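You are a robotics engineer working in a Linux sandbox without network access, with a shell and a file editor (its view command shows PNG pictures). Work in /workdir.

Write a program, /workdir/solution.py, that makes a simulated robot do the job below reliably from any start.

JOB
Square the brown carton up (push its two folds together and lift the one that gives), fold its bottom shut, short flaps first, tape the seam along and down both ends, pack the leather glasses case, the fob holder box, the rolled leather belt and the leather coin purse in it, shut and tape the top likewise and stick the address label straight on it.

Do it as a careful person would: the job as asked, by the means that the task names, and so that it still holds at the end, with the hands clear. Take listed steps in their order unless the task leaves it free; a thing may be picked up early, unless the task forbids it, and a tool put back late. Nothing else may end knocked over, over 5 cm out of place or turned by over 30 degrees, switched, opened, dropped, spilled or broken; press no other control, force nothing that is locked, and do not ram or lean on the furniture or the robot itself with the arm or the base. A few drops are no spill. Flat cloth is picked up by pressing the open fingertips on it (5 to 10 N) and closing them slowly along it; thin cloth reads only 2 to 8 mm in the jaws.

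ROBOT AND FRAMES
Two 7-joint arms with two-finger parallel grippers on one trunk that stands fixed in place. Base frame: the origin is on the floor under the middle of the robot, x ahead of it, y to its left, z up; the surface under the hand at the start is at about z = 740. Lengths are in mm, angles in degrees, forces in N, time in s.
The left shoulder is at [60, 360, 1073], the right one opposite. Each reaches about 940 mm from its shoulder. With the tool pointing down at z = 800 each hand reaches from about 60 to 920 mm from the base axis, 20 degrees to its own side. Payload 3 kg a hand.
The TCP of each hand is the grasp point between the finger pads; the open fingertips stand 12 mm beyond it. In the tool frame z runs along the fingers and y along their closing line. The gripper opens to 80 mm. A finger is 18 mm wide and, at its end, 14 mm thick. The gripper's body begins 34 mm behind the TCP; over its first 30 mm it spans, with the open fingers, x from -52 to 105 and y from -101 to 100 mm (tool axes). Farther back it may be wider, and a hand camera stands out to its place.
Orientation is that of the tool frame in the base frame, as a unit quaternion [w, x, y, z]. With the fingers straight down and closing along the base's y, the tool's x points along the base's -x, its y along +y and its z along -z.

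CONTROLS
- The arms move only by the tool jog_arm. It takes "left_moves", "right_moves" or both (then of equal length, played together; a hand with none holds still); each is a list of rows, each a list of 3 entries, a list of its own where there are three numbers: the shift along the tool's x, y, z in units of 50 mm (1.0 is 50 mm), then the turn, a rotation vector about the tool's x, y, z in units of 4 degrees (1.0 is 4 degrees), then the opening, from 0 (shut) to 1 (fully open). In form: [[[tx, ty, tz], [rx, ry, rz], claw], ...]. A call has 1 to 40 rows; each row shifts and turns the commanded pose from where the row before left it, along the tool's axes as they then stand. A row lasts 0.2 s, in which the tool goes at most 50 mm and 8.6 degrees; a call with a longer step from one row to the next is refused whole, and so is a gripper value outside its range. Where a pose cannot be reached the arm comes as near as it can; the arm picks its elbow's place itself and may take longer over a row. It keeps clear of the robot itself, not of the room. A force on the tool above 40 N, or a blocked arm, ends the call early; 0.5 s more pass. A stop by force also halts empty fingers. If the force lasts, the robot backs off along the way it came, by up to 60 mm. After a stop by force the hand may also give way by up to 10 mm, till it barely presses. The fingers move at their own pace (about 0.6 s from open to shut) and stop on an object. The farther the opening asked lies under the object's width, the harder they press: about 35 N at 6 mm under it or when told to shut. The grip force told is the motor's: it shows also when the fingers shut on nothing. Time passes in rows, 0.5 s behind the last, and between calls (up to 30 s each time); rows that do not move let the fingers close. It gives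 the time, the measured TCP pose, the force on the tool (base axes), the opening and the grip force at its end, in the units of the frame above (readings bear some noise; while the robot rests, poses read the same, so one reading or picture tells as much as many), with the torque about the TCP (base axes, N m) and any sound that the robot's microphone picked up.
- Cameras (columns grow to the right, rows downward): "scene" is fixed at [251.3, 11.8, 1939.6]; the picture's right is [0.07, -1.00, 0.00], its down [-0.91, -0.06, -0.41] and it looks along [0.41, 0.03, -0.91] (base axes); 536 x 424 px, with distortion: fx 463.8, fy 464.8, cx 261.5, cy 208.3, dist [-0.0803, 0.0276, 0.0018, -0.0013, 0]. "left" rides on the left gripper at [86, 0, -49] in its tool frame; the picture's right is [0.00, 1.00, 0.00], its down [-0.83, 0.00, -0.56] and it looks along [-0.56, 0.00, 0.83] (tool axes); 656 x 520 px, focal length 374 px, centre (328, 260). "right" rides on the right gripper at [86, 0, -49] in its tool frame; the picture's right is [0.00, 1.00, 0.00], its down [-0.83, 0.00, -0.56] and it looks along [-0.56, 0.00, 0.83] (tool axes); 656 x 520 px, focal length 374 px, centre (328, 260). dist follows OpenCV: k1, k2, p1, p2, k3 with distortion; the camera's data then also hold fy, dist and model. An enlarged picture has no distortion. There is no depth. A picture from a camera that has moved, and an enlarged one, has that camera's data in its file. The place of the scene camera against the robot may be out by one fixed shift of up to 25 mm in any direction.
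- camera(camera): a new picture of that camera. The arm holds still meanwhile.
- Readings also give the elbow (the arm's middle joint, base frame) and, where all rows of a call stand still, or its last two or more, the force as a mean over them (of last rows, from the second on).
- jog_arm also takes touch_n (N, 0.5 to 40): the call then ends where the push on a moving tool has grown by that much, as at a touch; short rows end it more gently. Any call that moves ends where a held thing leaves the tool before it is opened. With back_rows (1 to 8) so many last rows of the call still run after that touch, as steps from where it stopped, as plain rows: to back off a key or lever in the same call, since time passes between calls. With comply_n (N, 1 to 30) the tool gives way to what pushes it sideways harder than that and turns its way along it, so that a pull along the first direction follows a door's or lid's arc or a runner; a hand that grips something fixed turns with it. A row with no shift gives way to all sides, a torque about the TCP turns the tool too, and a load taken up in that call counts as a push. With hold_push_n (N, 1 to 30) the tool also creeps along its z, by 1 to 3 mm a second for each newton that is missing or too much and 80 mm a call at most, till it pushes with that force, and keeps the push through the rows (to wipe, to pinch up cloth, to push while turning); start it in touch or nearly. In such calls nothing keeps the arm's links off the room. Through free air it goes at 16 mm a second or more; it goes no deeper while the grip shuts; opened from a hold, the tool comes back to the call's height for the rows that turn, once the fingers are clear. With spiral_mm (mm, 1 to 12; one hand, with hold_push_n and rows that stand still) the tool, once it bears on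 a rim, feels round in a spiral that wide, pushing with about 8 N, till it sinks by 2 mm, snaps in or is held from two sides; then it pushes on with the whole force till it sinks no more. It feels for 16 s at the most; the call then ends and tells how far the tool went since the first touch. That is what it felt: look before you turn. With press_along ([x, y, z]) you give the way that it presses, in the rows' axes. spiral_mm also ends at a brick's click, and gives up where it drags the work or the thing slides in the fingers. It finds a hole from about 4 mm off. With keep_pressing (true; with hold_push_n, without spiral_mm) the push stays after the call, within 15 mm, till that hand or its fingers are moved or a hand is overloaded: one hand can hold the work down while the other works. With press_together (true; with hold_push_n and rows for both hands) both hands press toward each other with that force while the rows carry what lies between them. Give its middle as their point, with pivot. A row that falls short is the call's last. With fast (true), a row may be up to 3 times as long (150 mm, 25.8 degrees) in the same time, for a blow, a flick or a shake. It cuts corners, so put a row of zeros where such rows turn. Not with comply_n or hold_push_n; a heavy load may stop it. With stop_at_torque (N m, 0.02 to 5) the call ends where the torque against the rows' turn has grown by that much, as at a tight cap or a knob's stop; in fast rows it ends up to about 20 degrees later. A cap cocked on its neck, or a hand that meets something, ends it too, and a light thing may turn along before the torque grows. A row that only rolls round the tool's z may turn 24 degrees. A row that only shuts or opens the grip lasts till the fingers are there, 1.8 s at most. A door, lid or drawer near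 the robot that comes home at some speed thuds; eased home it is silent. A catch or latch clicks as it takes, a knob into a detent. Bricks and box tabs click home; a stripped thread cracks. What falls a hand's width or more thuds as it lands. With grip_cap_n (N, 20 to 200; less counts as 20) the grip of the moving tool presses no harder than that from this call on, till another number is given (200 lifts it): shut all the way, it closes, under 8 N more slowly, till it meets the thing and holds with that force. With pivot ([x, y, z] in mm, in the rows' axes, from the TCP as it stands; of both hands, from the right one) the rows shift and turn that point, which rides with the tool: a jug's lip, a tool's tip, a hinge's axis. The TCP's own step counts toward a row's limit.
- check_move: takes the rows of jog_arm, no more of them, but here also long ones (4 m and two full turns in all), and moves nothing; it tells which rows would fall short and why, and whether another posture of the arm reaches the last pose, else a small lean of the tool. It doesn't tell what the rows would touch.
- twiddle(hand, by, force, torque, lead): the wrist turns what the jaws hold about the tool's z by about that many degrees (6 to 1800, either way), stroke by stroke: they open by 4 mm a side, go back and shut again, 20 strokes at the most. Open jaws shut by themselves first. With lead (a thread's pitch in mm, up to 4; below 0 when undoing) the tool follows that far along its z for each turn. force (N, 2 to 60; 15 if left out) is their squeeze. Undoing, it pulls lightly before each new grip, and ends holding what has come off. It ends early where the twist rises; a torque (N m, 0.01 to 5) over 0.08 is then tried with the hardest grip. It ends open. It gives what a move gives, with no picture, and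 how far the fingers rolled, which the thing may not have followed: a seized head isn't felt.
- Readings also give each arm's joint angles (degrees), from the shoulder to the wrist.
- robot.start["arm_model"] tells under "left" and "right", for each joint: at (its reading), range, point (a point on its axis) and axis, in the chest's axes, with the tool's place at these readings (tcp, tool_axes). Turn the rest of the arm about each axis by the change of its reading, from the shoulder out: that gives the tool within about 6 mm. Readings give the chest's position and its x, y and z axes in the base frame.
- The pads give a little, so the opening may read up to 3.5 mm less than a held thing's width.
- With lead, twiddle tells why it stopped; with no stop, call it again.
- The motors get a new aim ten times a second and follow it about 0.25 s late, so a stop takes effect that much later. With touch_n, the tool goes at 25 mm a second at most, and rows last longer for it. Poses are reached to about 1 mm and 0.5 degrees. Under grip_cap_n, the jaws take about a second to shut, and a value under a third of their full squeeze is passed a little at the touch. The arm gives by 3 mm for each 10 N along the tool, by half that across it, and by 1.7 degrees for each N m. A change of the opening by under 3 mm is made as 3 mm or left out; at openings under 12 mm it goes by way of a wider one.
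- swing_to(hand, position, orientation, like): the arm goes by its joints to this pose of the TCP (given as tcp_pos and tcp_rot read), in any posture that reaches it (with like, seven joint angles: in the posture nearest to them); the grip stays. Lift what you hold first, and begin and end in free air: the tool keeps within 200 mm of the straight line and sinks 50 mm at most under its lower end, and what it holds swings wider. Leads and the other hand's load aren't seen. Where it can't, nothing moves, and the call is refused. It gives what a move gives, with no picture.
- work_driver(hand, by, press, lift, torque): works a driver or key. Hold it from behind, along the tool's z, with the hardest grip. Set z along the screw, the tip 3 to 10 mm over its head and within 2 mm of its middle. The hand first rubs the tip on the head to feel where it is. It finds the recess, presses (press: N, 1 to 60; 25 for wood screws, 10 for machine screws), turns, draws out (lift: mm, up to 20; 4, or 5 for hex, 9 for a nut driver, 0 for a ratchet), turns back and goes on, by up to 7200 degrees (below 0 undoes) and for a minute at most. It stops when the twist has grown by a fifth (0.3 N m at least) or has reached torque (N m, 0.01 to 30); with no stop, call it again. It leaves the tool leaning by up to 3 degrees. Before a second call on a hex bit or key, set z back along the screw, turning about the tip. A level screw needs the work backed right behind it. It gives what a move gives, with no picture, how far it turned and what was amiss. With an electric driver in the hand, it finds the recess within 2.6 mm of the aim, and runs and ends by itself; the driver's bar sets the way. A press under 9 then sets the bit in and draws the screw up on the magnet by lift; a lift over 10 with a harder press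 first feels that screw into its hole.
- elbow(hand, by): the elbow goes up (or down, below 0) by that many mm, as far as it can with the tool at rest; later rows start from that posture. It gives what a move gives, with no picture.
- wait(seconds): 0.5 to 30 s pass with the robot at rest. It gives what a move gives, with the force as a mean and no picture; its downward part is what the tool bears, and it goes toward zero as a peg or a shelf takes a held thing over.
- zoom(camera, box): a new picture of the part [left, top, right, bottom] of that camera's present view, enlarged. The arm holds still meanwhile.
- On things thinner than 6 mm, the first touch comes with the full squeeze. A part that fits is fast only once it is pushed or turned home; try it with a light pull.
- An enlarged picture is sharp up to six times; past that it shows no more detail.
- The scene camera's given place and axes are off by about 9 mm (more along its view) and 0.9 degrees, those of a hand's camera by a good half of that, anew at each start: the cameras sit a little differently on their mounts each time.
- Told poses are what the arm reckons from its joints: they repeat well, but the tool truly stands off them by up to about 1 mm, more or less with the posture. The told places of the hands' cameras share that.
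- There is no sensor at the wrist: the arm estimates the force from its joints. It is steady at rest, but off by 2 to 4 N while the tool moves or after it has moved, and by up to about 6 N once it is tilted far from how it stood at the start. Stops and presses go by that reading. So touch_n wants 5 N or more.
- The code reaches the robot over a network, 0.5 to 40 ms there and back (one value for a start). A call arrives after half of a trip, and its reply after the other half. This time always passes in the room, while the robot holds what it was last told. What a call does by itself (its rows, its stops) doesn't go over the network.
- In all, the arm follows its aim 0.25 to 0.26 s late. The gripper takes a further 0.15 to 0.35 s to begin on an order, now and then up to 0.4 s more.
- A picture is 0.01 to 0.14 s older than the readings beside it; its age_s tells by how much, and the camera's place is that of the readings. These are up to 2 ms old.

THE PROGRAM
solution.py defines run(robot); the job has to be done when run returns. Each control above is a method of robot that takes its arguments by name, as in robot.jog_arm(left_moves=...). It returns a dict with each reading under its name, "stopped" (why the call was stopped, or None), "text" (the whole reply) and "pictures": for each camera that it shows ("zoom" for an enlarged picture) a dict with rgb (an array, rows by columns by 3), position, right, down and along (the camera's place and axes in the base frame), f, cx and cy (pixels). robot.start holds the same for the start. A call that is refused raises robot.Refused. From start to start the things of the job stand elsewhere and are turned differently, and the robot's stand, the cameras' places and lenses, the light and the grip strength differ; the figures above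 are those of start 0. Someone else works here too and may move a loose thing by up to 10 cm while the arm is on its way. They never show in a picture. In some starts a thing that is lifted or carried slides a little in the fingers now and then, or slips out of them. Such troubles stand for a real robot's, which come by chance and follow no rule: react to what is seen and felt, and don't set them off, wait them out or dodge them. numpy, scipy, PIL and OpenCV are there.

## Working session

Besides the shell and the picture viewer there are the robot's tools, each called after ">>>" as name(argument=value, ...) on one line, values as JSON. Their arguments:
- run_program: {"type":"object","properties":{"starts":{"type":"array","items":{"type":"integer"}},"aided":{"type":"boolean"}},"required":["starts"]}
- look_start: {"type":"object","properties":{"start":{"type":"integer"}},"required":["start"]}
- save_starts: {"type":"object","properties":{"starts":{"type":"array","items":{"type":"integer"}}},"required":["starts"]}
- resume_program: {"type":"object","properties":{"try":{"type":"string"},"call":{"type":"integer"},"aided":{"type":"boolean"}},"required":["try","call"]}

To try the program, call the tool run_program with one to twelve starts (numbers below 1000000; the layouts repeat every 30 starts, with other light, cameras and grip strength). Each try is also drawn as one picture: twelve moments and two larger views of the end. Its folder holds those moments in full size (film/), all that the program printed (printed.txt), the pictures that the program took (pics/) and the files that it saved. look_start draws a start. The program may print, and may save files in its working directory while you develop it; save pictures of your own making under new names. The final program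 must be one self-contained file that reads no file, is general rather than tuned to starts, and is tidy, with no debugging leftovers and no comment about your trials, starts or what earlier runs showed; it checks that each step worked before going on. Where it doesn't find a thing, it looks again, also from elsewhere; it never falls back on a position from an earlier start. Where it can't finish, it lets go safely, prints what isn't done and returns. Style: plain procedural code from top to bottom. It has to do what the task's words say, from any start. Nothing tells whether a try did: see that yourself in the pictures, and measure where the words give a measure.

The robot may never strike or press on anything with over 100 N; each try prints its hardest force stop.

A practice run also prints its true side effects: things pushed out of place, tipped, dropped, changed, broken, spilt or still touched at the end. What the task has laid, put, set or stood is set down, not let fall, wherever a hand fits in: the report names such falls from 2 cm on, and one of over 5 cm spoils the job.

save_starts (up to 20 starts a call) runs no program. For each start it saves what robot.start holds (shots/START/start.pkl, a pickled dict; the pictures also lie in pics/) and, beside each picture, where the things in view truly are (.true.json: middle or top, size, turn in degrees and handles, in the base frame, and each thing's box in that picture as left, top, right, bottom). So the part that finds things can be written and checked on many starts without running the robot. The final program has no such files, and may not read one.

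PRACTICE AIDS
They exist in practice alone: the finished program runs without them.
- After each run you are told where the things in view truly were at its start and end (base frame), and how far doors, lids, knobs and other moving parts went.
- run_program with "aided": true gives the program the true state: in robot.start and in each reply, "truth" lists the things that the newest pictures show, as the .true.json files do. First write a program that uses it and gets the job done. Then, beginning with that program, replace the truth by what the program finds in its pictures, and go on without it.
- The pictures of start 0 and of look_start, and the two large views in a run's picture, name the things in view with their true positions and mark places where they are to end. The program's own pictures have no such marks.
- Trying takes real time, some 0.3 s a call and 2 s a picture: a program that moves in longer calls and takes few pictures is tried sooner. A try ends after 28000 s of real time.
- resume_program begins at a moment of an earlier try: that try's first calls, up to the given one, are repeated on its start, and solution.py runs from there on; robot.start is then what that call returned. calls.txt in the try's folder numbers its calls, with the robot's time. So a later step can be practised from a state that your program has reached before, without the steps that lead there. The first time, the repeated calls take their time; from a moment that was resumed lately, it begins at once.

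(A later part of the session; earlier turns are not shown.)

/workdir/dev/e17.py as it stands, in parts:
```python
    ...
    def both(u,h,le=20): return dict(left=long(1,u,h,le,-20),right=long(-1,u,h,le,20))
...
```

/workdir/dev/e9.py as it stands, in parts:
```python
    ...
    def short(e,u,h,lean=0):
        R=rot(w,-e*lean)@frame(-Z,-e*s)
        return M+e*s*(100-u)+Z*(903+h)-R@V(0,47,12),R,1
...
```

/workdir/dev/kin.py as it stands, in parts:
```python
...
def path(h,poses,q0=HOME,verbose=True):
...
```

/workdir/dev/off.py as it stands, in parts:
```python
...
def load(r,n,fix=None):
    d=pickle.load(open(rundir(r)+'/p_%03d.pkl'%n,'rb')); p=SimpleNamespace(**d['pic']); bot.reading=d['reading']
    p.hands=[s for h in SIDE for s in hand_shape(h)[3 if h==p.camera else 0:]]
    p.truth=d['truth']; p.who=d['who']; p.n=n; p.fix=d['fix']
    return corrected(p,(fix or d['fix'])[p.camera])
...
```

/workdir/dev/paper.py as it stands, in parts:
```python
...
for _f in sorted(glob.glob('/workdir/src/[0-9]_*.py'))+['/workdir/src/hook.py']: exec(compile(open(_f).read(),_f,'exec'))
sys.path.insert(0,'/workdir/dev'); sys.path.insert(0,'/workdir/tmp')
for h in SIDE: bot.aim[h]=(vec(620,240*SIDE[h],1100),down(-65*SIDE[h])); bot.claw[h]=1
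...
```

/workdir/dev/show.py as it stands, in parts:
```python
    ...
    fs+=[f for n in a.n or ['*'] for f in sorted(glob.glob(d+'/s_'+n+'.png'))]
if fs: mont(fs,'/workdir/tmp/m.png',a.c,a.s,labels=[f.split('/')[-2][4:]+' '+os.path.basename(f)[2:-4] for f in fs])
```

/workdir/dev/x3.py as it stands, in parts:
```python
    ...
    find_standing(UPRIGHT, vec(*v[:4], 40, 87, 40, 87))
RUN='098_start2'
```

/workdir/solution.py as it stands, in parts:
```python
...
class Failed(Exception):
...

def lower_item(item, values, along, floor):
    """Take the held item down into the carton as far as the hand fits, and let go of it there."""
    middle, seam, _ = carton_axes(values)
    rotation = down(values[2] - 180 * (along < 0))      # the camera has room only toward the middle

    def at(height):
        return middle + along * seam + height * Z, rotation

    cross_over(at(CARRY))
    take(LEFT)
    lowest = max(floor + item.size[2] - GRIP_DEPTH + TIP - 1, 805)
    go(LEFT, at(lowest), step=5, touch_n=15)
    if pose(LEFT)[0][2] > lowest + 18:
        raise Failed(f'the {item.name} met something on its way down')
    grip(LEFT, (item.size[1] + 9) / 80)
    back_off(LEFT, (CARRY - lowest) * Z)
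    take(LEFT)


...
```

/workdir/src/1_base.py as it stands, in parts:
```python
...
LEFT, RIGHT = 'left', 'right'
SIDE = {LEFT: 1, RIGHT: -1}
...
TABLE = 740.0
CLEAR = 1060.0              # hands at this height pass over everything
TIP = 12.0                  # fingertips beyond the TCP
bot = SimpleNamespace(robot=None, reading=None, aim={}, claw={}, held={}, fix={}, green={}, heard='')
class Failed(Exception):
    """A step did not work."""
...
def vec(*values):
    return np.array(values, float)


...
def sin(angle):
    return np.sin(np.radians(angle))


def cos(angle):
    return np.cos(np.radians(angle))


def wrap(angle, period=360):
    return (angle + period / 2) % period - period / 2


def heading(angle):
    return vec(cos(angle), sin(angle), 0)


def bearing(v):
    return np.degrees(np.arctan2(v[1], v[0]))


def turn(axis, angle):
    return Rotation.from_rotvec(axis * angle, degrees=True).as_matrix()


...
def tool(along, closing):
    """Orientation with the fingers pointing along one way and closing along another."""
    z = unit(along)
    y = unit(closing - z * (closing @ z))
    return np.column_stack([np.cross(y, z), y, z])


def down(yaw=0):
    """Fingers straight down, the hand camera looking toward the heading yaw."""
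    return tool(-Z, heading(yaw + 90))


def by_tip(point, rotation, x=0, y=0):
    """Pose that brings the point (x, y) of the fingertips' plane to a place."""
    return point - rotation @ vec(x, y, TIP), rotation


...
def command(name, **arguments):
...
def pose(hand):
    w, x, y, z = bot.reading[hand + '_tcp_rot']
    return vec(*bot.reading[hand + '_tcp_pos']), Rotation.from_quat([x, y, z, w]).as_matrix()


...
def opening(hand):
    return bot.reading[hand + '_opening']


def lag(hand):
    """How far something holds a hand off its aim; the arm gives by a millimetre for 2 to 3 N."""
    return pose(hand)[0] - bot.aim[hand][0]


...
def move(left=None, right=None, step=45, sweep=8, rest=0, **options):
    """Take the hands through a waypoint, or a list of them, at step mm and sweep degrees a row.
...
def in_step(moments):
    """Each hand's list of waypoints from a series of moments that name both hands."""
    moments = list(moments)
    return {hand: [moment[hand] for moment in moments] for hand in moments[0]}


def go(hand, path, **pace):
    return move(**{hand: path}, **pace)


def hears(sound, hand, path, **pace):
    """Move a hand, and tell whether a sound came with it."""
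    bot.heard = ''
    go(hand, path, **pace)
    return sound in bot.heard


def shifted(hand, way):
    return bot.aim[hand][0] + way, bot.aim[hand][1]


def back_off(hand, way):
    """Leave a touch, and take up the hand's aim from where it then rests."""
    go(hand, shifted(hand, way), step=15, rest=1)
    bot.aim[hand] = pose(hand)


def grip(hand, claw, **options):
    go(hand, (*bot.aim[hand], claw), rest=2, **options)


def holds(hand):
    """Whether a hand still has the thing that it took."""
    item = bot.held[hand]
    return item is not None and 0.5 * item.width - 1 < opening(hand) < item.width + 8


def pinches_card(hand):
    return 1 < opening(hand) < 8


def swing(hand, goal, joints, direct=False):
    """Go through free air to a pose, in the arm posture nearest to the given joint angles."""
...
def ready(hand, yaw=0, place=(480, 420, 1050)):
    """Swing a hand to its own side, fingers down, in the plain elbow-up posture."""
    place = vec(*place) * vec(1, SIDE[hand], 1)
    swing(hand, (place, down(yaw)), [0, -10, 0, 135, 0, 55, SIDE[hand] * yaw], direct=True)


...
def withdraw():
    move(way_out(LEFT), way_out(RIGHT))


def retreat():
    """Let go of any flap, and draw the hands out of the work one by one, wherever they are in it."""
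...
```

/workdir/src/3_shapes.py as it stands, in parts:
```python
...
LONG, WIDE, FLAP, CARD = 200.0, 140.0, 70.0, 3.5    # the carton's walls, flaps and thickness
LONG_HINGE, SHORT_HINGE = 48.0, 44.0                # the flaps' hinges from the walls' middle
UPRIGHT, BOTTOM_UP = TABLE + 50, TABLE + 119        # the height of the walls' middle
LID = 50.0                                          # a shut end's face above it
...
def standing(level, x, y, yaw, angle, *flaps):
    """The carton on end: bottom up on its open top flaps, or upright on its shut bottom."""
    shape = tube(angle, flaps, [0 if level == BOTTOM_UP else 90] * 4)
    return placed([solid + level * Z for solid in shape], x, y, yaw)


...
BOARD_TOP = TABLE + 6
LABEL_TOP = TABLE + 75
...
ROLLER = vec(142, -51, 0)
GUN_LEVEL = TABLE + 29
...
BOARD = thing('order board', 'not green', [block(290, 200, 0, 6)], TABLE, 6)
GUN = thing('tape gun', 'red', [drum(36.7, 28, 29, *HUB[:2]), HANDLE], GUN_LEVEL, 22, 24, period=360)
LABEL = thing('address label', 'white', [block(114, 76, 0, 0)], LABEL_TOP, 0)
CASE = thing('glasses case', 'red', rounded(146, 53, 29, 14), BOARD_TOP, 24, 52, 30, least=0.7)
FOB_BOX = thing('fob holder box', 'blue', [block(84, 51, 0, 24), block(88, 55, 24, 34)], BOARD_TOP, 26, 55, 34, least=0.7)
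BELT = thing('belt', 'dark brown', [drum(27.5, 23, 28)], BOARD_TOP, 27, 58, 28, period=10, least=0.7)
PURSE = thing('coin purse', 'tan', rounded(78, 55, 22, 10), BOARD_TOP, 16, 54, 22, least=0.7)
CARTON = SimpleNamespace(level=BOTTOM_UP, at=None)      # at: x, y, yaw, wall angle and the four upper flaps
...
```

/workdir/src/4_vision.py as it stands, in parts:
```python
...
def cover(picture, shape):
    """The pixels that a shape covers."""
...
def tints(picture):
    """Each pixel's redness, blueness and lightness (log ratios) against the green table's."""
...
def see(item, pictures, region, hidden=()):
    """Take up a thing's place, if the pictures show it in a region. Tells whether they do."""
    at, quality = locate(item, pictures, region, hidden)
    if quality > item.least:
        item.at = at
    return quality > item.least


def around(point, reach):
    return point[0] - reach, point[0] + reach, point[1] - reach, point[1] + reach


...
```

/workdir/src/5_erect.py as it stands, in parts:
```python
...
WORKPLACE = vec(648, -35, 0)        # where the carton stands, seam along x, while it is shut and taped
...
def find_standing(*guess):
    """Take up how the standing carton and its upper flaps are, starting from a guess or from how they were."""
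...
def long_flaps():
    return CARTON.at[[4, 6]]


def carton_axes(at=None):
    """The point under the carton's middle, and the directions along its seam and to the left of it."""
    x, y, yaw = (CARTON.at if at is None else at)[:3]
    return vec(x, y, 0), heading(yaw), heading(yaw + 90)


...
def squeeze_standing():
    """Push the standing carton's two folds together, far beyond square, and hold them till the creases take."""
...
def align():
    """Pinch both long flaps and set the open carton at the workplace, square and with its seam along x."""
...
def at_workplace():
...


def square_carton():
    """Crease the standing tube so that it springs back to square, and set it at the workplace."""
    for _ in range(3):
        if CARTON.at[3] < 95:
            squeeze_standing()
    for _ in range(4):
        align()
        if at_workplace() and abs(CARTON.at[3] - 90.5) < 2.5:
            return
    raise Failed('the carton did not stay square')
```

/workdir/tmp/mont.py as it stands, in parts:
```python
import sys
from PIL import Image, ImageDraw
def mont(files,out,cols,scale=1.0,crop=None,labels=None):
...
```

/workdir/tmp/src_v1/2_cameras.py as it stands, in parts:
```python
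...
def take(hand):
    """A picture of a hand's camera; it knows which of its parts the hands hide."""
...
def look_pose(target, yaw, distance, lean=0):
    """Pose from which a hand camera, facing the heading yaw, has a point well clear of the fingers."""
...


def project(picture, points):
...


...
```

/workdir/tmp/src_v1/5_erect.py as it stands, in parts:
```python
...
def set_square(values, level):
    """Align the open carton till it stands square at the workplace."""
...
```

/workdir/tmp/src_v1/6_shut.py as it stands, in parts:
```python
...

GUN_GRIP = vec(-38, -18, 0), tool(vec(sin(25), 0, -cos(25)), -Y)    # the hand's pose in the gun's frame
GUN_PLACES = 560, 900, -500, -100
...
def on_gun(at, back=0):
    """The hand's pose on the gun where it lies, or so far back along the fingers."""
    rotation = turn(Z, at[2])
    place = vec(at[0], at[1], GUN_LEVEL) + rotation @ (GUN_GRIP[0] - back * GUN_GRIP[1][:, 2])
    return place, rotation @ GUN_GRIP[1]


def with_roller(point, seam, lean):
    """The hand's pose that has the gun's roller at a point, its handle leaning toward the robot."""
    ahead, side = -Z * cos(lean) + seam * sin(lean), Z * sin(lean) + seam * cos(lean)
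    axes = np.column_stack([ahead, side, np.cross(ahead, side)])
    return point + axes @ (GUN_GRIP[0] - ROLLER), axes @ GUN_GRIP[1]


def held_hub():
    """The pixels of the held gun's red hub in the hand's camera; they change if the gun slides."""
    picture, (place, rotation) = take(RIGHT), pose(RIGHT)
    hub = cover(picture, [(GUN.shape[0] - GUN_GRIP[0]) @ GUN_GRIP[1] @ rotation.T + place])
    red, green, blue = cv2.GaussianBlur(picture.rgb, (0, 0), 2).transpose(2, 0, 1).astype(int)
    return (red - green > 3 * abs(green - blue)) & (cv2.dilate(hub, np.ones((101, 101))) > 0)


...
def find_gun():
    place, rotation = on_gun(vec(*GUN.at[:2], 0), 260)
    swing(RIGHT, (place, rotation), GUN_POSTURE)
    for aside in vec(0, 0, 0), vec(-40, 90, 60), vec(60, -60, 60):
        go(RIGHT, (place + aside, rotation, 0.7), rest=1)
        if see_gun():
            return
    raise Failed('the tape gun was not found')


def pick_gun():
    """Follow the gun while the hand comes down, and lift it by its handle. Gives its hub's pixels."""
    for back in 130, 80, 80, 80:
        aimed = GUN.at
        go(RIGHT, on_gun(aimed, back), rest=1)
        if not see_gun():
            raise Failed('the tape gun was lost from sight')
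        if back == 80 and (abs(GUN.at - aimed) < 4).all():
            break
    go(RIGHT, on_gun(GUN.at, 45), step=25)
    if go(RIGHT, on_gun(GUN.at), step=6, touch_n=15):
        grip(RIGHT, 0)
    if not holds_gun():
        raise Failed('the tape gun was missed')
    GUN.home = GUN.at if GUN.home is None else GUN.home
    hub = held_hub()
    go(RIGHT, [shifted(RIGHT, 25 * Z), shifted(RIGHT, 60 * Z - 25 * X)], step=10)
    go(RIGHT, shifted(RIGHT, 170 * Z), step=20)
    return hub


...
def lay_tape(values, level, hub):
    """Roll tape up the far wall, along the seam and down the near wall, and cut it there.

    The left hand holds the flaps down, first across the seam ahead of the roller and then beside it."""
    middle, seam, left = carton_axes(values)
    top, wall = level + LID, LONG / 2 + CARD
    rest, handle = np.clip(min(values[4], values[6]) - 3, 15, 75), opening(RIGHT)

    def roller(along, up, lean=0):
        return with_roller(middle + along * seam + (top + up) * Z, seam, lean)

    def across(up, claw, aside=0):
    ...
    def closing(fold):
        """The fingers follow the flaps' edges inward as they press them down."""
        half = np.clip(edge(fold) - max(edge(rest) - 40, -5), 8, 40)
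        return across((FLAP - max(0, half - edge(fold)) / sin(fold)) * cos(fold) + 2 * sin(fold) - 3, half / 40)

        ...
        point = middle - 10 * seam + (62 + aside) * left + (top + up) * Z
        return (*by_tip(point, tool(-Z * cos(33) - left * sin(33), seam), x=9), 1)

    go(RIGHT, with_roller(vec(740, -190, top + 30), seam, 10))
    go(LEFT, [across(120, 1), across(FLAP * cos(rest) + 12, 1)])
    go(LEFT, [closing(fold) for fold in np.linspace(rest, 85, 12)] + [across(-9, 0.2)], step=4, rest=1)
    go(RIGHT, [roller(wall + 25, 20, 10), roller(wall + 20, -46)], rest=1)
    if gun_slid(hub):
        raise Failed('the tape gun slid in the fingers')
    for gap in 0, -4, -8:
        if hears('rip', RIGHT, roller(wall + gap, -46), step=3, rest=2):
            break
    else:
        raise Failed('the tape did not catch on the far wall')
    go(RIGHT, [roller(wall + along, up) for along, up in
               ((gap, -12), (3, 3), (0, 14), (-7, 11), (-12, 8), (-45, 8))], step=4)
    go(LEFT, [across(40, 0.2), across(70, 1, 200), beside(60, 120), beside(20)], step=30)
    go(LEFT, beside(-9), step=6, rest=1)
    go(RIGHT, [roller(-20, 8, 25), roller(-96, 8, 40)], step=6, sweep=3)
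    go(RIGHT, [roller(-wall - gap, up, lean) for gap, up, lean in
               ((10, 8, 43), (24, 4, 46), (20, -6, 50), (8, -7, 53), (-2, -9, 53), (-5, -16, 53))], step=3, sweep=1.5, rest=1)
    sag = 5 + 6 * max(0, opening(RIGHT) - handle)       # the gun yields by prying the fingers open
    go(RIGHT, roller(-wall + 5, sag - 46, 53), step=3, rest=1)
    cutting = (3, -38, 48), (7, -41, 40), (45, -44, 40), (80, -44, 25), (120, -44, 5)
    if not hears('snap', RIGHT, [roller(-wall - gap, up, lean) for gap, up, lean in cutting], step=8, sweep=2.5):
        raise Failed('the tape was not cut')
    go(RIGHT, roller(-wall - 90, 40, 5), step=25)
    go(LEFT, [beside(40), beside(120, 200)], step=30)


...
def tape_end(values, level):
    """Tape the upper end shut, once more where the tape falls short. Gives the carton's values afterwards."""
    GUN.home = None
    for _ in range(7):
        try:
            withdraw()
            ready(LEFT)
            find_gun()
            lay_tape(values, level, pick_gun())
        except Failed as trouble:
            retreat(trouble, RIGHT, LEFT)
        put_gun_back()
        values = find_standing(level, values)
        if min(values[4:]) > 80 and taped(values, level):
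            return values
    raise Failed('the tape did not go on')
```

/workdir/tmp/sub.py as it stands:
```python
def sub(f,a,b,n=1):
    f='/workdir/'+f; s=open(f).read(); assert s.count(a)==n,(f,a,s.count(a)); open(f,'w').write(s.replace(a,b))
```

```bash
cd /workdir; python3 - <<'E'
import sys; sys.path.insert(0,'tmp')
from sub import sub
s=open('src/5_erect.py').read()
a=s.index('def square_carton')
s=s[:a]+'''def set_square():
    """Align the open carton till it stands square at the workplace; a taped bottom keeps it square."""
    for _ in range(4):
        if at_workplace() and (CARTON.level == UPRIGHT or abs(CARTON.at[3] - 90.5) < 2.5):
            return
        align()
    raise Failed('the carton did not stay square')


def square_carton():
    """Crease the standing tube so that it springs back to square."""
    for _ in range(3):
        if CARTON.at[3] < 95:
            squeeze_standing()
    set_square()


'''
open('src/5_erect.py','w').write(s)
E
rm src/6_shut.py src/7_pack.py src/8_label.py
cat > src/6a_flaps.py <<'E'
# ---------------------------------------------------------------- moving the shut carton

SQUEEZE = -7                # the fingertips' gap to the walls when they hold the carton


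def clamping(at, height, gap, roll, lean=14):
    """Poses of both hands with their open fingertips at the carton's long walls."""
    middle, seam, left = carton_axes(at)
    moment = {}
    for hand, side in SIDE.items():
        rotation = turn(seam, side * lean) @ turn(left, roll) @ tool(-side * left, side * seam)
        point = middle + height * Z + side * (WIDE / 2 + CARD + gap + 9 * sin(lean)) * left
        moment[hand] = (*by_tip(point, rotation), 1)
    return moment


def shift_carton(goal):
    """Take the carton between both hands to a goal (x, y, yaw); the hands stay beside it."""
    start, height, roll = CARTON.at[:3], CARTON.level + 29, 180 * (CARTON.level == UPRIGHT)
    ready(LEFT)
    ready(RIGHT)
    swing(LEFT, clamping(start, 960, 60, roll)[LEFT], [-3, 55, 15, 80, 52, 75, roll - 130])
    swing(RIGHT, clamping(start, 960, 60, roll)[RIGHT], [1, 36, 19, 115, 105, 43, roll - 150])
    move(**clamping(start, height, 15, roll))
    move(**in_step(clamping(at, height + lift, gap, roll) for at, lift, gap in
                   ((start, 0, SQUEEZE), (start, 8, SQUEEZE), (goal, 8, SQUEEZE), (goal, 0, SQUEEZE), (goal, 0, 6))),
         step=6, sweep=2)


def turn_over():
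    """Roll the carton upright between both hands, and spread its long top flaps."""
    if CARTON.level == BOTTOM_UP:
        start, low = vec(WORKPLACE[0], -3, 0), BOTTOM_UP - 20
        shift_carton(start)
        move(**clamping(start, low, 6, 0), step=15)
        move(**clamping(start, low, SQUEEZE, 0), step=4, rest=1)
        if (lag(LEFT) - lag(RIGHT))[1] < 4:
            raise Failed('the carton was not between the hands')
        move(**in_step([clamping(start, low + 40, SQUEEZE, 0), clamping(start, 925, SQUEEZE, 0, 0)]), step=15, sweep=4)
        move(**in_step(clamping(start, 925, SQUEEZE, roll, 0) for roll in (60, 120, 180)), sweep=6)
        CARTON.level, CARTON.at = UPRIGHT, vec(*WORKPLACE, 90, 0, 0, 0, 0)
        move(**in_step([clamping(WORKPLACE, 880, SQUEEZE, 180, 0), clamping(WORKPLACE, UPRIGHT + 50, SQUEEZE, 180)]),
             step=12, sweep=4)
        move(**clamping(WORKPLACE, UPRIGHT + 19, SQUEEZE, 180), step=5, rest=1)
        move(**clamping(WORKPLACE, UPRIGHT + 19, 12, 180), step=6)
        move(**clamping(WORKPLACE, 980, 40, 180))
        find_standing()
    if long_flaps().max() > -45:
        set_square()
        spread_flaps(-122)
    if long_flaps().max() > -45:
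        raise Failed('the top flaps did not stay spread')


# ---------------------------------------------------------------- folding the flaps
# At a flap, a fingertip's place is (inward, up) from the flap's hinge.

def at_long_flaps(inward, up, lean):
    """Poses of both hands' shut fingertips, each at the long flap on its side."""
    middle, seam, left = carton_axes()
    moment = {}
    for hand, side in SIDE.items():
        point = middle + side * (WIDE / 2 - inward) * left - 20 * seam + (CARTON.level + LONG_HINGE + up) * Z
        moment[hand] = (*by_tip(point, tool(-Z * cos(lean) - side * left * sin(lean), side * seam)), 0)
    return moment


def spread_flaps(most):
    """Bend both long flaps outward to an angle."""
    def tips(fold):
        radius = np.interp(-fold, [0, 90, 125], [55, 48, 42])
        return at_long_flaps(radius * sin(fold) + 9 * cos(fold), radius * cos(fold) - 4 * sin(fold), 20)

    inside = 22 + FLAP * sin(np.clip(long_flaps().max(), 0, 12))
    withdraw()
    move(**at_long_flaps(inside, 110, 20))
    move(**at_long_flaps(inside, 55, 20), step=12)
    move(**in_step(map(tips, np.linspace(0, most, 6))), step=6)
    move(**in_step([tips(most / 2), at_long_flaps(-15, 130, 20)]), step=15)
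    CARTON.at[[4, 6]] = most / 2
    find_standing()


def raise_flaps(most):
    """Bend both spread flaps inward to an angle."""
    def tips(fold):
        return at_long_flaps(54 * sin(fold) - 11 * cos(fold), 54 * cos(fold) + 8 * sin(fold), 30)

    withdraw()
    move(**in_step([at_long_flaps(-92, 100, 30), at_long_flaps(-90, 12, 30)]), step=25)
    move(**in_step(map(tips, np.linspace(-70, most, 6))), step=6)
    move(**in_step([tips(-20), at_long_flaps(-55, 60, 30), at_long_flaps(-55, 130, 30)]), step=12)
    CARTON.at[[4, 6]] = -8
    find_standing()


def stand_flaps():
    """Make both long flaps rest about upright, where the short ones pass between them."""
    most = 19
    for _ in range(6):
        if long_flaps().max() > (8 if CARTON.level == BOTTOM_UP else 0):
            spread_flaps(-55)
            most -= 6
        elif long_flaps().min() < -15:
            raise_flaps(most)
            most += max(0, -1.3 * (7 + long_flaps().max()))
        else:
            return
    raise Failed('the long flaps did not stay upright')


def on_short_flaps(along, up, aside=27):
    """Pose of the left hand with an open finger over each short flap."""
    middle, seam, left = carton_axes()
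    point = middle + aside * left + along * seam + (CARTON.level + SHORT_HINGE + up) * Z
    return (*by_tip(point, turn(seam, -14) @ tool(-Z, seam)), 1)


def fold_short_flaps():
    """Each hand bends one short flap beyond level with one finger; then the left hand takes over both."""
    middle, seam, left = carton_axes()
    depth = {LEFT: 10, RIGHT: 1} if CARTON.level == UPRIGHT else {LEFT: 14, RIGHT: 14}     # contents are in the way

    def fingers(inward, up, lean=0, sink=0, aside=0):
        moment = {}
        for hand, end, roll in (LEFT, -1, -15), (RIGHT, 1, 20):
            point = middle + end * (LONG / 2 - inward) * seam + aside * left
            point[2] = CARTON.level + SHORT_HINGE + up + 9 * sin(abs(roll)) - sink * depth[hand]
            rotation = turn(seam, roll) @ turn(left, -lean * (end > 0)) @ tool(-Z, -end * seam)
            moment[hand] = (*by_tip(point, rotation, y=47), 1)
        return moment

    withdraw()
    move(**fingers(-28, 105, 15))
    move(**fingers(-28, 42, 15), step=25)
    move(**in_step([fingers(-9, 42, 12), fingers(10, 36, 8), fingers(24, 20, 3), fingers(30, 1), fingers(31, -2, sink=1)]),
         step=6, rest=1)
    move(fingers(30, -3)[LEFT], [fingers(22, 32)[RIGHT], fingers(22, 32, aside=-30)[RIGHT]], step=10)
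    go(RIGHT, fingers(28, -4, aside=-30)[RIGHT], step=5)
    go(LEFT, fingers(24, 30)[LEFT], step=10)
    go(LEFT, [fingers(15, 75, aside=15)[LEFT], on_short_flaps(-16, 75), on_short_flaps(-16, 48)], step=25)
    go(LEFT, [on_short_flaps(-8, 32), on_short_flaps(-2, 14), on_short_flaps(0, -2 - depth[RIGHT] * 0.7)], step=5, rest=1)
    go(RIGHT, [fingers(22, 30, aside=-30)[RIGHT], fingers(0, 105, 10, aside=-30)[RIGHT]], step=20)


def on_long_flap(hand, fold, press=3):
    """Pose of a hand that bears on the edge of its long flap, so that the push also holds the carton to the table."""
    middle, seam, left = carton_axes()
    side = SIDE[hand]
    point = middle + side * (WIDE / 2 + CARD / 2 * cos(fold) - FLAP * sin(fold)) * left + (18 - 24 * side) * seam
    point[2] = CARTON.level + LONG_HINGE + FLAP * cos(fold) + np.interp(fold, [0, 60, 90], [0, CARD, CARD + 5])
    rotation = tool(-Z * cos(28) - side * left * sin(28), side * seam)
    return (*by_tip(point + press * rotation[:, 2], rotation, x=-2), 0)


def start_long_flap(hand, fold):
    go(hand, [on_long_flap(hand, fold, -50), on_long_flap(hand, fold, -12)], step=25)
    go(hand, [on_long_flap(hand, now) for now in np.linspace(fold, 41, 6)], step=4)


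def crease_long_flap(hand):
    """Press a half-shut flap down, and keep it so till its crease takes."""
    go(hand, [on_long_flap(hand, fold) for fold in (50, 60, 70, 80, 90)] + [on_long_flap(hand, 90, 8)], step=4)
    if lag(hand)[2] > 11:
        raise Failed('a long flap did not go down')
    command('wait', seconds=30)


def leave_long_flap(hand):
    go(hand, [on_long_flap(hand, fold, -4) for fold in (75, 60, 45, 30)] + [on_long_flap(hand, 15, -45)], step=10)


def shut_end():
    """Fold the short flaps, then the right and the left long one; a hand holds each till the next lies over it."""
    if long_flaps()[0] < 20:
        stand_flaps()
        set_square()
        fold_short_flaps()
        start_long_flap(RIGHT, long_flaps()[0])
        go(LEFT, [on_short_flaps(0, 18, 30), on_short_flaps(0, 45, 46), on_short_flaps(0, 100, 54)], step=20)
    else:
        start_long_flap(RIGHT, long_flaps()[0])
    go(LEFT, on_long_flap(LEFT, min(0, long_flaps()[1]), -60), step=20)
    crease_long_flap(RIGHT)
    start_long_flap(LEFT, min(41, long_flaps()[1]))
    leave_long_flap(RIGHT)
    crease_long_flap(LEFT)
    leave_long_flap(LEFT)
    find_standing(*CARTON.at[:4], 45, 88, 45, 88)
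    if long_flaps().min() < 25:
        raise Failed('the long flaps did not stay folded')


E
cat > src/6b_tape.py <<'E'
# ---------------------------------------------------------------- taping

GUN_GRIP = vec(-38, -18, 0), tool(vec(sin(25), 0, -cos(25)), -Y)    # the hand's pose in the gun's frame
GUN_POSTURE = [10, 10, 1, 115, 0, 50, -170]


def on_gun(at, back=0):
    """The hand's pose on the gun where it lies, or so far back along the fingers."""
    rotation = turn(Z, at[2])
    place = vec(at[0], at[1], GUN_LEVEL) + rotation @ (GUN_GRIP[0] - back * GUN_GRIP[1][:, 2])
    return place, rotation @ GUN_GRIP[1]


def with_roller(point, seam, lean):
    """The hand's pose that has the gun's roller at a point, its handle leaning toward the robot."""
    ahead, side = -Z * cos(lean) + seam * sin(lean), Z * sin(lean) + seam * cos(lean)
    axes = np.column_stack([ahead, side, np.cross(ahead, side)])
    return point + axes @ (GUN_GRIP[0] - ROLLER), axes @ GUN_GRIP[1]


def held_hub():
    """The pixels of the held gun's red hub in the hand's camera; they change if the gun slides."""
    picture, (place, rotation) = take(RIGHT), pose(RIGHT)
    hub = cover(picture, [(GUN.shape[0] - GUN_GRIP[0]) @ GUN_GRIP[1] @ rotation.T + place])
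    red, green, blue = cv2.GaussianBlur(picture.rgb, (0, 0), 2).transpose(2, 0, 1).astype(int)
    return (red - green > 3 * abs(green - blue)) & (cv2.dilate(hub, np.ones((101, 101))) > 0)


def gun_slid(hub):
    return (held_hub() != hub).sum() > 7000


def find_gun():
    place, rotation = on_gun(vec(*GUN.at[:2], 0), 260)
    withdraw()
    ready(LEFT)
    swing(RIGHT, (place, rotation), GUN_POSTURE)
    for aside in vec(0, 0, 0), vec(-40, 90, 60), vec(60, -60, 60):
        go(RIGHT, (place + aside, rotation, 0.7), rest=1)
        if see(GUN, [take(RIGHT)], around(GUN.at, 220)):
            return
    raise Failed('the tape gun was not found')


def pick_gun():
    """Follow the gun while the hand comes down, and lift it by its handle. Gives its hub's pixels."""
    for back in 130, 80, 80, 80:
        aimed = GUN.at
        go(RIGHT, on_gun(aimed, back), rest=1)
        if not see(GUN, [take(RIGHT)], around(aimed, 120)):
            raise Failed('the tape gun was lost from sight')
        if back == 80 and (abs(GUN.at - aimed) < 4).all():
            break
    go(RIGHT, on_gun(GUN.at, 45), step=25)
    if not go(RIGHT, on_gun(GUN.at), step=6, touch_n=15):
        raise Failed('the hand met something on its way to the tape gun')
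    close_on(RIGHT, GUN)
    hub = held_hub()
    go(RIGHT, [shifted(RIGHT, 25 * Z), shifted(RIGHT, 60 * Z - 25 * X)], step=10)
    go(RIGHT, shifted(RIGHT, 170 * Z), step=20)
    return hub


def put_gun_back():
    """Lay the gun down where it was first taken from; fetch it there if it has slipped out elsewhere."""
    if not holds(RIGHT):
        find_gun()
        if (abs(GUN.at - GUN.home) > (20, 20, 12)).any():
            pick_gun()
    else:
        swing(RIGHT, with_roller(vec(600, -270, 980), X, 0), [0, 7, 0, 108, 65, 88, -117])
    if holds(RIGHT):
        place, rotation = on_gun(GUN.home)
        go(RIGHT, [(place + 220 * Z - 25 * X, rotation), (place + 70 * Z - 25 * X, rotation)], step=30)
        go(RIGHT, (place + 45 * Z, rotation), step=12)
        go(RIGHT, (place - 10 * Z, rotation), step=4, touch_n=10)
        grip(RIGHT, 0.6)
        go(RIGHT, on_gun(GUN.home, 120), step=25)
        GUN.at = GUN.home
    bot.held[RIGHT] = None


def lay_tape(hub):
    """Roll tape up the far wall, along the seam and down the near wall, and cut it there.

    The left hand holds the flaps down, first across the seam ahead of the roller and then beside it."""
    middle, seam, left = carton_axes()
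    top, wall = CARTON.level + LID, LONG / 2 + CARD
    rest, handle = np.clip(long_flaps().min() - 3, 15, 75), opening(RIGHT)

    def roller(along, up, lean=0):
        return with_roller(middle + along * seam + (top + up) * Z, seam, lean)

    def across(up, claw, aside=0):
        point = middle - 70 * seam + aside * left + (top + up) * Z
        return (*by_tip(point, turn(left, -12) @ tool(-Z, left), x=9), claw)

    def edge(fold):
        return WIDE / 2 + CARD * cos(fold) - FLAP * sin(fold)

    def closing(fold):
        """The fingers follow the flaps' edges inward as they press them down."""
        half = np.clip(edge(fold) - max(edge(rest) - 40, -5), 8, 40)
        return across((FLAP - max(0, half - edge(fold)) / sin(fold)) * cos(fold) + 2 * sin(fold) - 3, half / 40)

    def beside(up, aside=0):
        point = middle - 10 * seam + (62 + aside) * left + (top + up) * Z
        return (*by_tip(point, tool(-Z * cos(33) - left * sin(33), seam), x=9), 1)

    go(RIGHT, with_roller(vec(740, -190, top + 30), seam, 10))
    go(LEFT, [across(120, 1), across(FLAP * cos(rest) + 12, 1)])
    go(LEFT, [closing(fold) for fold in np.linspace(rest, 85, 12)] + [across(-9, 0.2)], step=4, rest=1)
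    if not 1 < lag(LEFT)[2] < 14:
        raise Failed('the flaps were not felt shut')
    go(RIGHT, [roller(wall + 25, 20, 10), roller(wall + 20, -46)], rest=1)
    if gun_slid(hub):
        raise Failed('the tape gun slid in the fingers')
    for gap in 0, -4, -8:
        if hears('rip', RIGHT, roller(wall + gap, -46), step=3, rest=2):
            break
    else:
        raise Failed('the tape did not catch on the far wall')
    go(RIGHT, [roller(wall + along, up) for along, up in
               ((gap, -12), (3, 3), (0, 14), (-7, 11), (-12, 8), (-45, 8))], step=4)
    go(LEFT, [across(40, 0.2), across(70, 1, 200), beside(60, 120), beside(20)], step=30)
    go(LEFT, beside(-9), step=6, rest=1)
    go(RIGHT, [roller(-20, 8, 25), roller(-96, 8, 40)], step=6, sweep=3)
    go(RIGHT, [roller(-wall - gap, up, lean) for gap, up, lean in
               ((10, 8, 43), (24, 4, 46), (20, -6, 50), (8, -7, 53), (-2, -9, 53), (-5, -16, 53))],
       step=3, sweep=1.5, rest=1)
    sag = 5 + 6 * max(0, opening(RIGHT) - handle)       # the gun yields by prying the fingers open
    go(RIGHT, roller(-wall + 5, sag - 46, 53), step=3, rest=1)
    cutting = (3, -38, 48), (7, -41, 40), (45, -44, 40), (80, -44, 25), (120, -44, 5)
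    if not hears('snap', RIGHT, [roller(-wall - gap, up, lean) for gap, up, lean in cutting], step=8, sweep=2.5):
        raise Failed('the tape was not cut')
    go(RIGHT, roller(-wall - 90, 40, 5), step=25)
    go(LEFT, [beside(40), beside(120, 200)], step=30)


def taped(depth):
    """Look whether tape covers the seam, and each end wall down to a depth."""
    middle, seam, left = carton_axes()
    top, end = middle + (CARTON.level + LID) * Z, (LONG / 2 + CARD) * seam

    def contrast(picture, spot):
        red, blue, _ = tints(picture)
        strip = np.float32(project(picture, spot + np.outer([-15, -10, 10, 15, -46, -38, 38, 46], left)))
        orange = cv2.remap(red - blue, strip[None], None, cv2.INTER_LINEAR)[0]
        return np.median(orange[:4]) - np.median(orange[4:])

    withdraw()
    swing(RIGHT, (vec(680, -240, 1050), down(180)), GUN_POSTURE)
    go(RIGHT, look_pose(top + end - 30 * Z, 180, 230), rest=1)
    far = take(RIGHT)
    go(RIGHT, (vec(660, -260, CLEAR), down(180)))
    ready(LEFT)
    go(LEFT, look_pose(top - end - 10 * Z, 0, 270, 15), rest=1)
    near = take(LEFT)
    found = [max(contrast(far, top + along * seam), contrast(near, top + along * seam)) for along in range(-90, 91, 20)]
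    found += [contrast(picture, top + side * end - spot * Z)
              for picture, side in ((far, 1), (near, -1)) for spot in (14, 32, depth)]
    return min(found) > 0.2


def tape_end():
    """Tape the upper end shut, and once more where the tape falls short."""
    for depth in 52, 52, 52, 32, 32:
        if long_flaps().min() > 80 and taped(depth):
            return
        if not (abs(CARTON.at[:3] - WORKPLACE) < (20, 20, 7)).all():
            shift_carton(WORKPLACE)
            find_standing(*WORKPLACE, *CARTON.at[3:])
        find_gun()
        lay_tape(pick_gun())
        put_gun_back()
        find_standing(*CARTON.at[:4], 90, 90, 90, 90)
    raise Failed('the tape did not go on')


E
cat > src/7_pack.py <<'E'
# ---------------------------------------------------------------- packing

GRIP_DEPTH = 14             # how far the fingertips reach down an item's sides
CARRY = 945                 # the TCP's height at which a held item clears the spread flaps


def over_item(item, height):
    """The hand's pose with its fingertips at a height over an item's top, closing across its width."""
    yaw = -45 if item.period < 180 else wrap(item.at[2] + 70, 180) - 70
    return by_tip(vec(*item.at[:2], item.level + item.height + height), down(yaw))


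def cross_over(goal):
    """Take the left hand between board and carton at carrying height, turning it the way that its wrist allows."""
    (x, y, z), rotation = bot.aim[LEFT]
    yaws = [wrap(bearing(-axes[:, 0]) + 80) - 80 for axes in (rotation, goal[1])]
    between = (vec(x, y, z) + goal[0]) / 2
    go(LEFT, [(vec(x, y, max(z, CARRY - 60)), rotation),
              (vec(min(between[0], 760), max(y, between[1]) - 30, max(between[2], CARRY)), down(np.mean(yaws))), goal],
       step=30, rest=1)


def see_item(item, region):
    """Take a picture, and place an item on the board or beside it. Tells whether it was seen."""
    picture = take(LEFT)
    for _ in range(2):
        if not see(item, [picture], region, standing(UPRIGHT, *CARTON.at)):
            return False
        on_board = abs((item.at - BOARD.at) @ turn(Z, BOARD.at[2]))[:2] < (145, 100)
        level, item.level = item.level, BOARD_TOP if on_board.all() else TABLE
        if level == item.level:
            break
    return True


def find_item(item):
    for target, yaw in (BOARD.at[:2], 0), ((700, 200), -30), ((740, 450), 20), (BOARD.at[:2], -90):
        cross_over((*look_pose(vec(*target, BOARD_TOP), yaw, 350), 1))
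        if see_item(item, around(target, 220)):
            return True
    return False


def pick_item(item):
    """Follow an item while the hand comes down, and lift it."""
    for height in 90, 20, 20, 20:
        aimed = item.at
        go(LEFT, over_item(item, height), rest=1)
        if not see_item(item, around(aimed, 110)):
            raise Failed(f'the {item.name} was lost from sight')
        if height == 20 and np.linalg.norm((item.at - aimed)[:2]) < 4:
            break
    if not go(LEFT, over_item(item, -GRIP_DEPTH), step=6, touch_n=10):
        raise Failed(f'the hand met something on its way to the {item.name}')
    close_on(LEFT, item, grip_cap_n=22)
    go(LEFT, shifted(LEFT, 50 * Z), step=10, rest=1)


def release_item(item):
    grip(LEFT, (item.width + 9) / 80, grip_cap_n=200)
    bot.held[LEFT] = None
    back_off(LEFT, (CARRY - bot.aim[LEFT][0][2]) * Z)


def put_item_back(item):
    """Set the held item down where it was taken from."""
    cross_over(over_item(item, 40))
    go(LEFT, over_item(item, -GRIP_DEPTH - 4), step=5, touch_n=8)
    release_item(item)


def pack(item, along, below):
    """Put an item into the carton, so far along the seam and on a layer so thick, as far down as the hand fits."""
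    middle, seam, _ = carton_axes()
    lowest = max(TABLE + 2 * CARD + below + item.height - GRIP_DEPTH + TIP, 805)
    rotation = down(CARTON.at[2] - 180 * (along < 0))       # the camera has room only toward the middle
    ready(RIGHT)
    ready(LEFT)
    if not find_item(item):
        raise Failed(f'the {item.name} was not found')
    pick_item(item)
    cross_over((middle + along * seam + CARRY * Z, rotation))
    go(LEFT, (middle + along * seam + lowest * Z, rotation), step=5, touch_n=15)
    if pose(LEFT)[0][2] > lowest + 18 or not holds(LEFT):
        raise Failed(f'the {item.name} met something on its way down')
    release_item(item)
    find_standing()


E
cat > src/8_label.py <<'E'
# ---------------------------------------------------------------- labelling

FEEDER_PLACES = 600, 950, -580, -280
LABEL_ASIDE = 28            # from the seam to the label's middle


def on_label(at, back=0):
    """The hand's pose on the label's free tab, its pads in a plane through the peel bar."""
    along = heading(at[2])
    rotation = tool(along - Z, along + Z)
    return by_tip(vec(*at[:2], LABEL_TOP + 7) - 33 * along - (5 + back) * rotation[:, 2], rotation)


def peel_label():
    """Pinch the label's tab and draw the label off its feeder."""
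    ready(LEFT)
    ready(RIGHT)
    for yaw in 0, -35, 35:
        go(RIGHT, look_pose(vec(770, -420, LABEL_TOP), yaw, 300), rest=1)
        if see(LABEL, [take(RIGHT)], FEEDER_PLACES):
            break
    else:
        raise Failed('the label was not found')
    swing(RIGHT, on_label(LABEL.at, 180), [50, 60, -60, 110, 125, 35, -5])      # the elbow away from the wall
    for back in 110, 45, 45, 45:
        aimed = LABEL.at
        go(RIGHT, (*on_label(aimed, back), 0.7), step=25, rest=1)
        if not see(LABEL, [take(RIGHT)], FEEDER_PLACES):
            raise Failed('the label was lost from sight')
        if back == 45 and (abs(LABEL.at - aimed) < 2.5).all():
            break
    if not go(RIGHT, on_label(LABEL.at), step=5, touch_n=8):
        raise Failed('the hand touched the feeder')
    close_on(RIGHT, LABEL)
    go(RIGHT, on_label(LABEL.at, 60), step=4)
    go(RIGHT, on_label(LABEL.at, 180), step=15, rest=1)
    if see(LABEL, [take(RIGHT)], around(LABEL.at, 30)):
        bot.held[RIGHT] = None
        raise Failed('the label stayed on its feeder')


def stick_label():
    """Lay the label down from its far end, hold it while the fingers leave it, and press it on all over."""
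    middle, seam, left = carton_axes()
    spot = middle + LABEL_ASIDE * left + (UPRIGHT + LID) * Z

    def laying(along, up, claw=0):
        return spot + (along + 6) * seam + up * Z, tool(seam - Z, seam + Z), claw

    def pressing(along, up, aside=0):
        rotation = turn(left, 15) @ tool(-Z, -left)
        return (*by_tip(spot + along * seam + aside * left + up * Z, rotation, x=9), 0.35)

    swing(RIGHT, laying(-30, 210), [18, 28, 16, 115, -101, 28, -147])
    go(RIGHT, laying(-10, 120), step=20, rest=2)
    go(RIGHT, [laying(along, up) for along, up in ((-10, 97), (-15, 87), (-30, 72), (-42, 52), (-50, 30))],
       step=4, rest=1)
    swing(LEFT, pressing(45, 200, 200), GUN_POSTURE)
    go(LEFT, [pressing(70, 60, 80), pressing(52, 14)], step=25)
    go(LEFT, pressing(48, -7), step=5, rest=1)
    grip(RIGHT, 0.3)
    bot.held[RIGHT] = None
    go(RIGHT, [laying(-70, 30, 0.3), laying(-90, 40, 0.3), laying(-110, 60, 0.3)], step=4)
    go(RIGHT, [shifted(RIGHT, 20 * Z - 90 * left), shifted(RIGHT, 120 * Z - 260 * left)])
    for along in 23, 0, -23, -46:
        go(LEFT, [pressing(along + 23, 12), pressing(along, 20), pressing(along, -6)], step=8, rest=1)
    go(LEFT, pressing(-46, 60), step=20)
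    find_standing()
    if not labelled():
        raise Failed('the label does not lie straight on the carton')


def labelled():
    """Look whether the label lies on the carton's top, along the seam."""
    ready(LEFT)
    LABEL.level = UPRIGHT + LID
    for yaw in 0, -50:
        go(LEFT, look_pose(vec(*CARTON.at[:2], LABEL.level), yaw, 260, -10), rest=1)
        if see(LABEL, [take(LEFT)], around(CARTON.at, 70)):
            return abs(LABEL.at[2] - CARTON.at[2]) < 4
    return False


E
cat > src/9_job.py <<'E'
# ---------------------------------------------------------------- the job

TRIES = 5
STEPS = [
    ('look over the table', survey),
    ('open the carton and stand it on end', erect_carton),
    ('square the carton up', square_carton),
    ('fold the bottom shut', shut_end),
    ('tape the bottom', tape_end),
    ('turn the carton over', turn_over),
    ('pack the glasses case', pack, CASE, -7, 0),
    ('pack the fob holder box', pack, FOB_BOX, -45, CASE.height),
    ('pack the belt', pack, BELT, 38, CASE.height),
    ('pack the coin purse', pack, PURSE, 42, CASE.height + BELT.height),
    ('fold the top shut', shut_end),
    ('tape the top', tape_end),
    ('peel the label', peel_label),
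    ('stick the label on', stick_label),
]


def clear_hands():
    """After a mishap, draw the hands back and lay down the item or the gun that they took."""
    retreat()
    if holds(LEFT):
        put_item_back(bot.held[LEFT])
    if bot.held[RIGHT] is GUN:
        put_gun_back()


def persist(name, step, *arguments):
    """Do a step; after a mishap, clear the hands, see how the carton stands and do it again. Tells whether it is done."""
    for attempt in range(TRIES):
        try:
            if attempt:
                clear_hands()
                if CARTON.at is not None:
                    find_standing()
            step(*arguments)
            return True
        except Failed as trouble:
            print(f'While trying to {name}: {trouble}')
    return False


def run(robot):
    bot.robot, bot.reading = robot, robot.start
    for hand in SIDE:
        bot.aim[hand], bot.claw[hand], bot.held[hand], bot.fix[hand] = pose(hand), 1, None, np.zeros(6)
    undone = list(STEPS)
    while undone and persist(*undone[0]):
        undone.pop(0)
    with suppress(Failed):
        clear_hands()
        withdraw()
    print('Not done: ' + '; '.join(name for name, *_ in undone) if undone else 'The carton is packed, taped and labelled.')
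E
python3 - <<'E'
import sys; sys.path.insert(0,'/workdir/tmp')
from sub import sub
sub('src/1_base.py','''def pinches_card''','''def close_on(hand, item, **options):
    """Shut a hand on a thing, and feel that it is between the fingers."""
    grip(hand, 0, **options)
    bot.held[hand] = item
    if not holds(hand):
        bot.held[hand] = None
        grip(hand, 1)
        raise Failed(f'the {item.name} was missed')
    if item.home is None:
        item.home = item.at


def pinches_card''')
E
cat dev/mk.sh
```

```text
#!/bin/bash
# dev build: src parts + hook + experiment -> solution.py
cd /workdir; cat src/[0-9]_*.py src/hook.py "$@" > solution.py; python3 -m py_compile solution.py
```

```bash
cd /workdir; python3 - <<'E'
import sys; sys.path.insert(0,'/workdir/tmp')
from sub import sub
sub('src/1_base.py',"return item is not None and 0.5 * item.width - 1 < opening(hand) < item.width + 8","return item is not None and bot.claw[hand] == 0 and 0.5 * item.width - 1 < opening(hand) < item.width + 8")
import pickle,glob
from PIL import Image
from mont import mont
fs=[]
for run in '100_start17','098_start2','098_start6':
  k=0
  for f in sorted(glob.glob('/workdir/runs/%s/p_*.pkl'%run)):
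    d=pickle.load(open(f,'rb'))
    if d['who'].startswith('lower_item'):
        k+=1
        if k%2==0:
            o='/workdir/tmp/in_%s_%s.png'%(run,f[-7:-4]); Image.fromarray(d['pic']['rgb']).save(o); fs.append(o)
mont(fs,'/workdir/tmp/m.png',4,0.5,labels=[f[16:-4] for f in fs])
E
```

```text
(no output)
```

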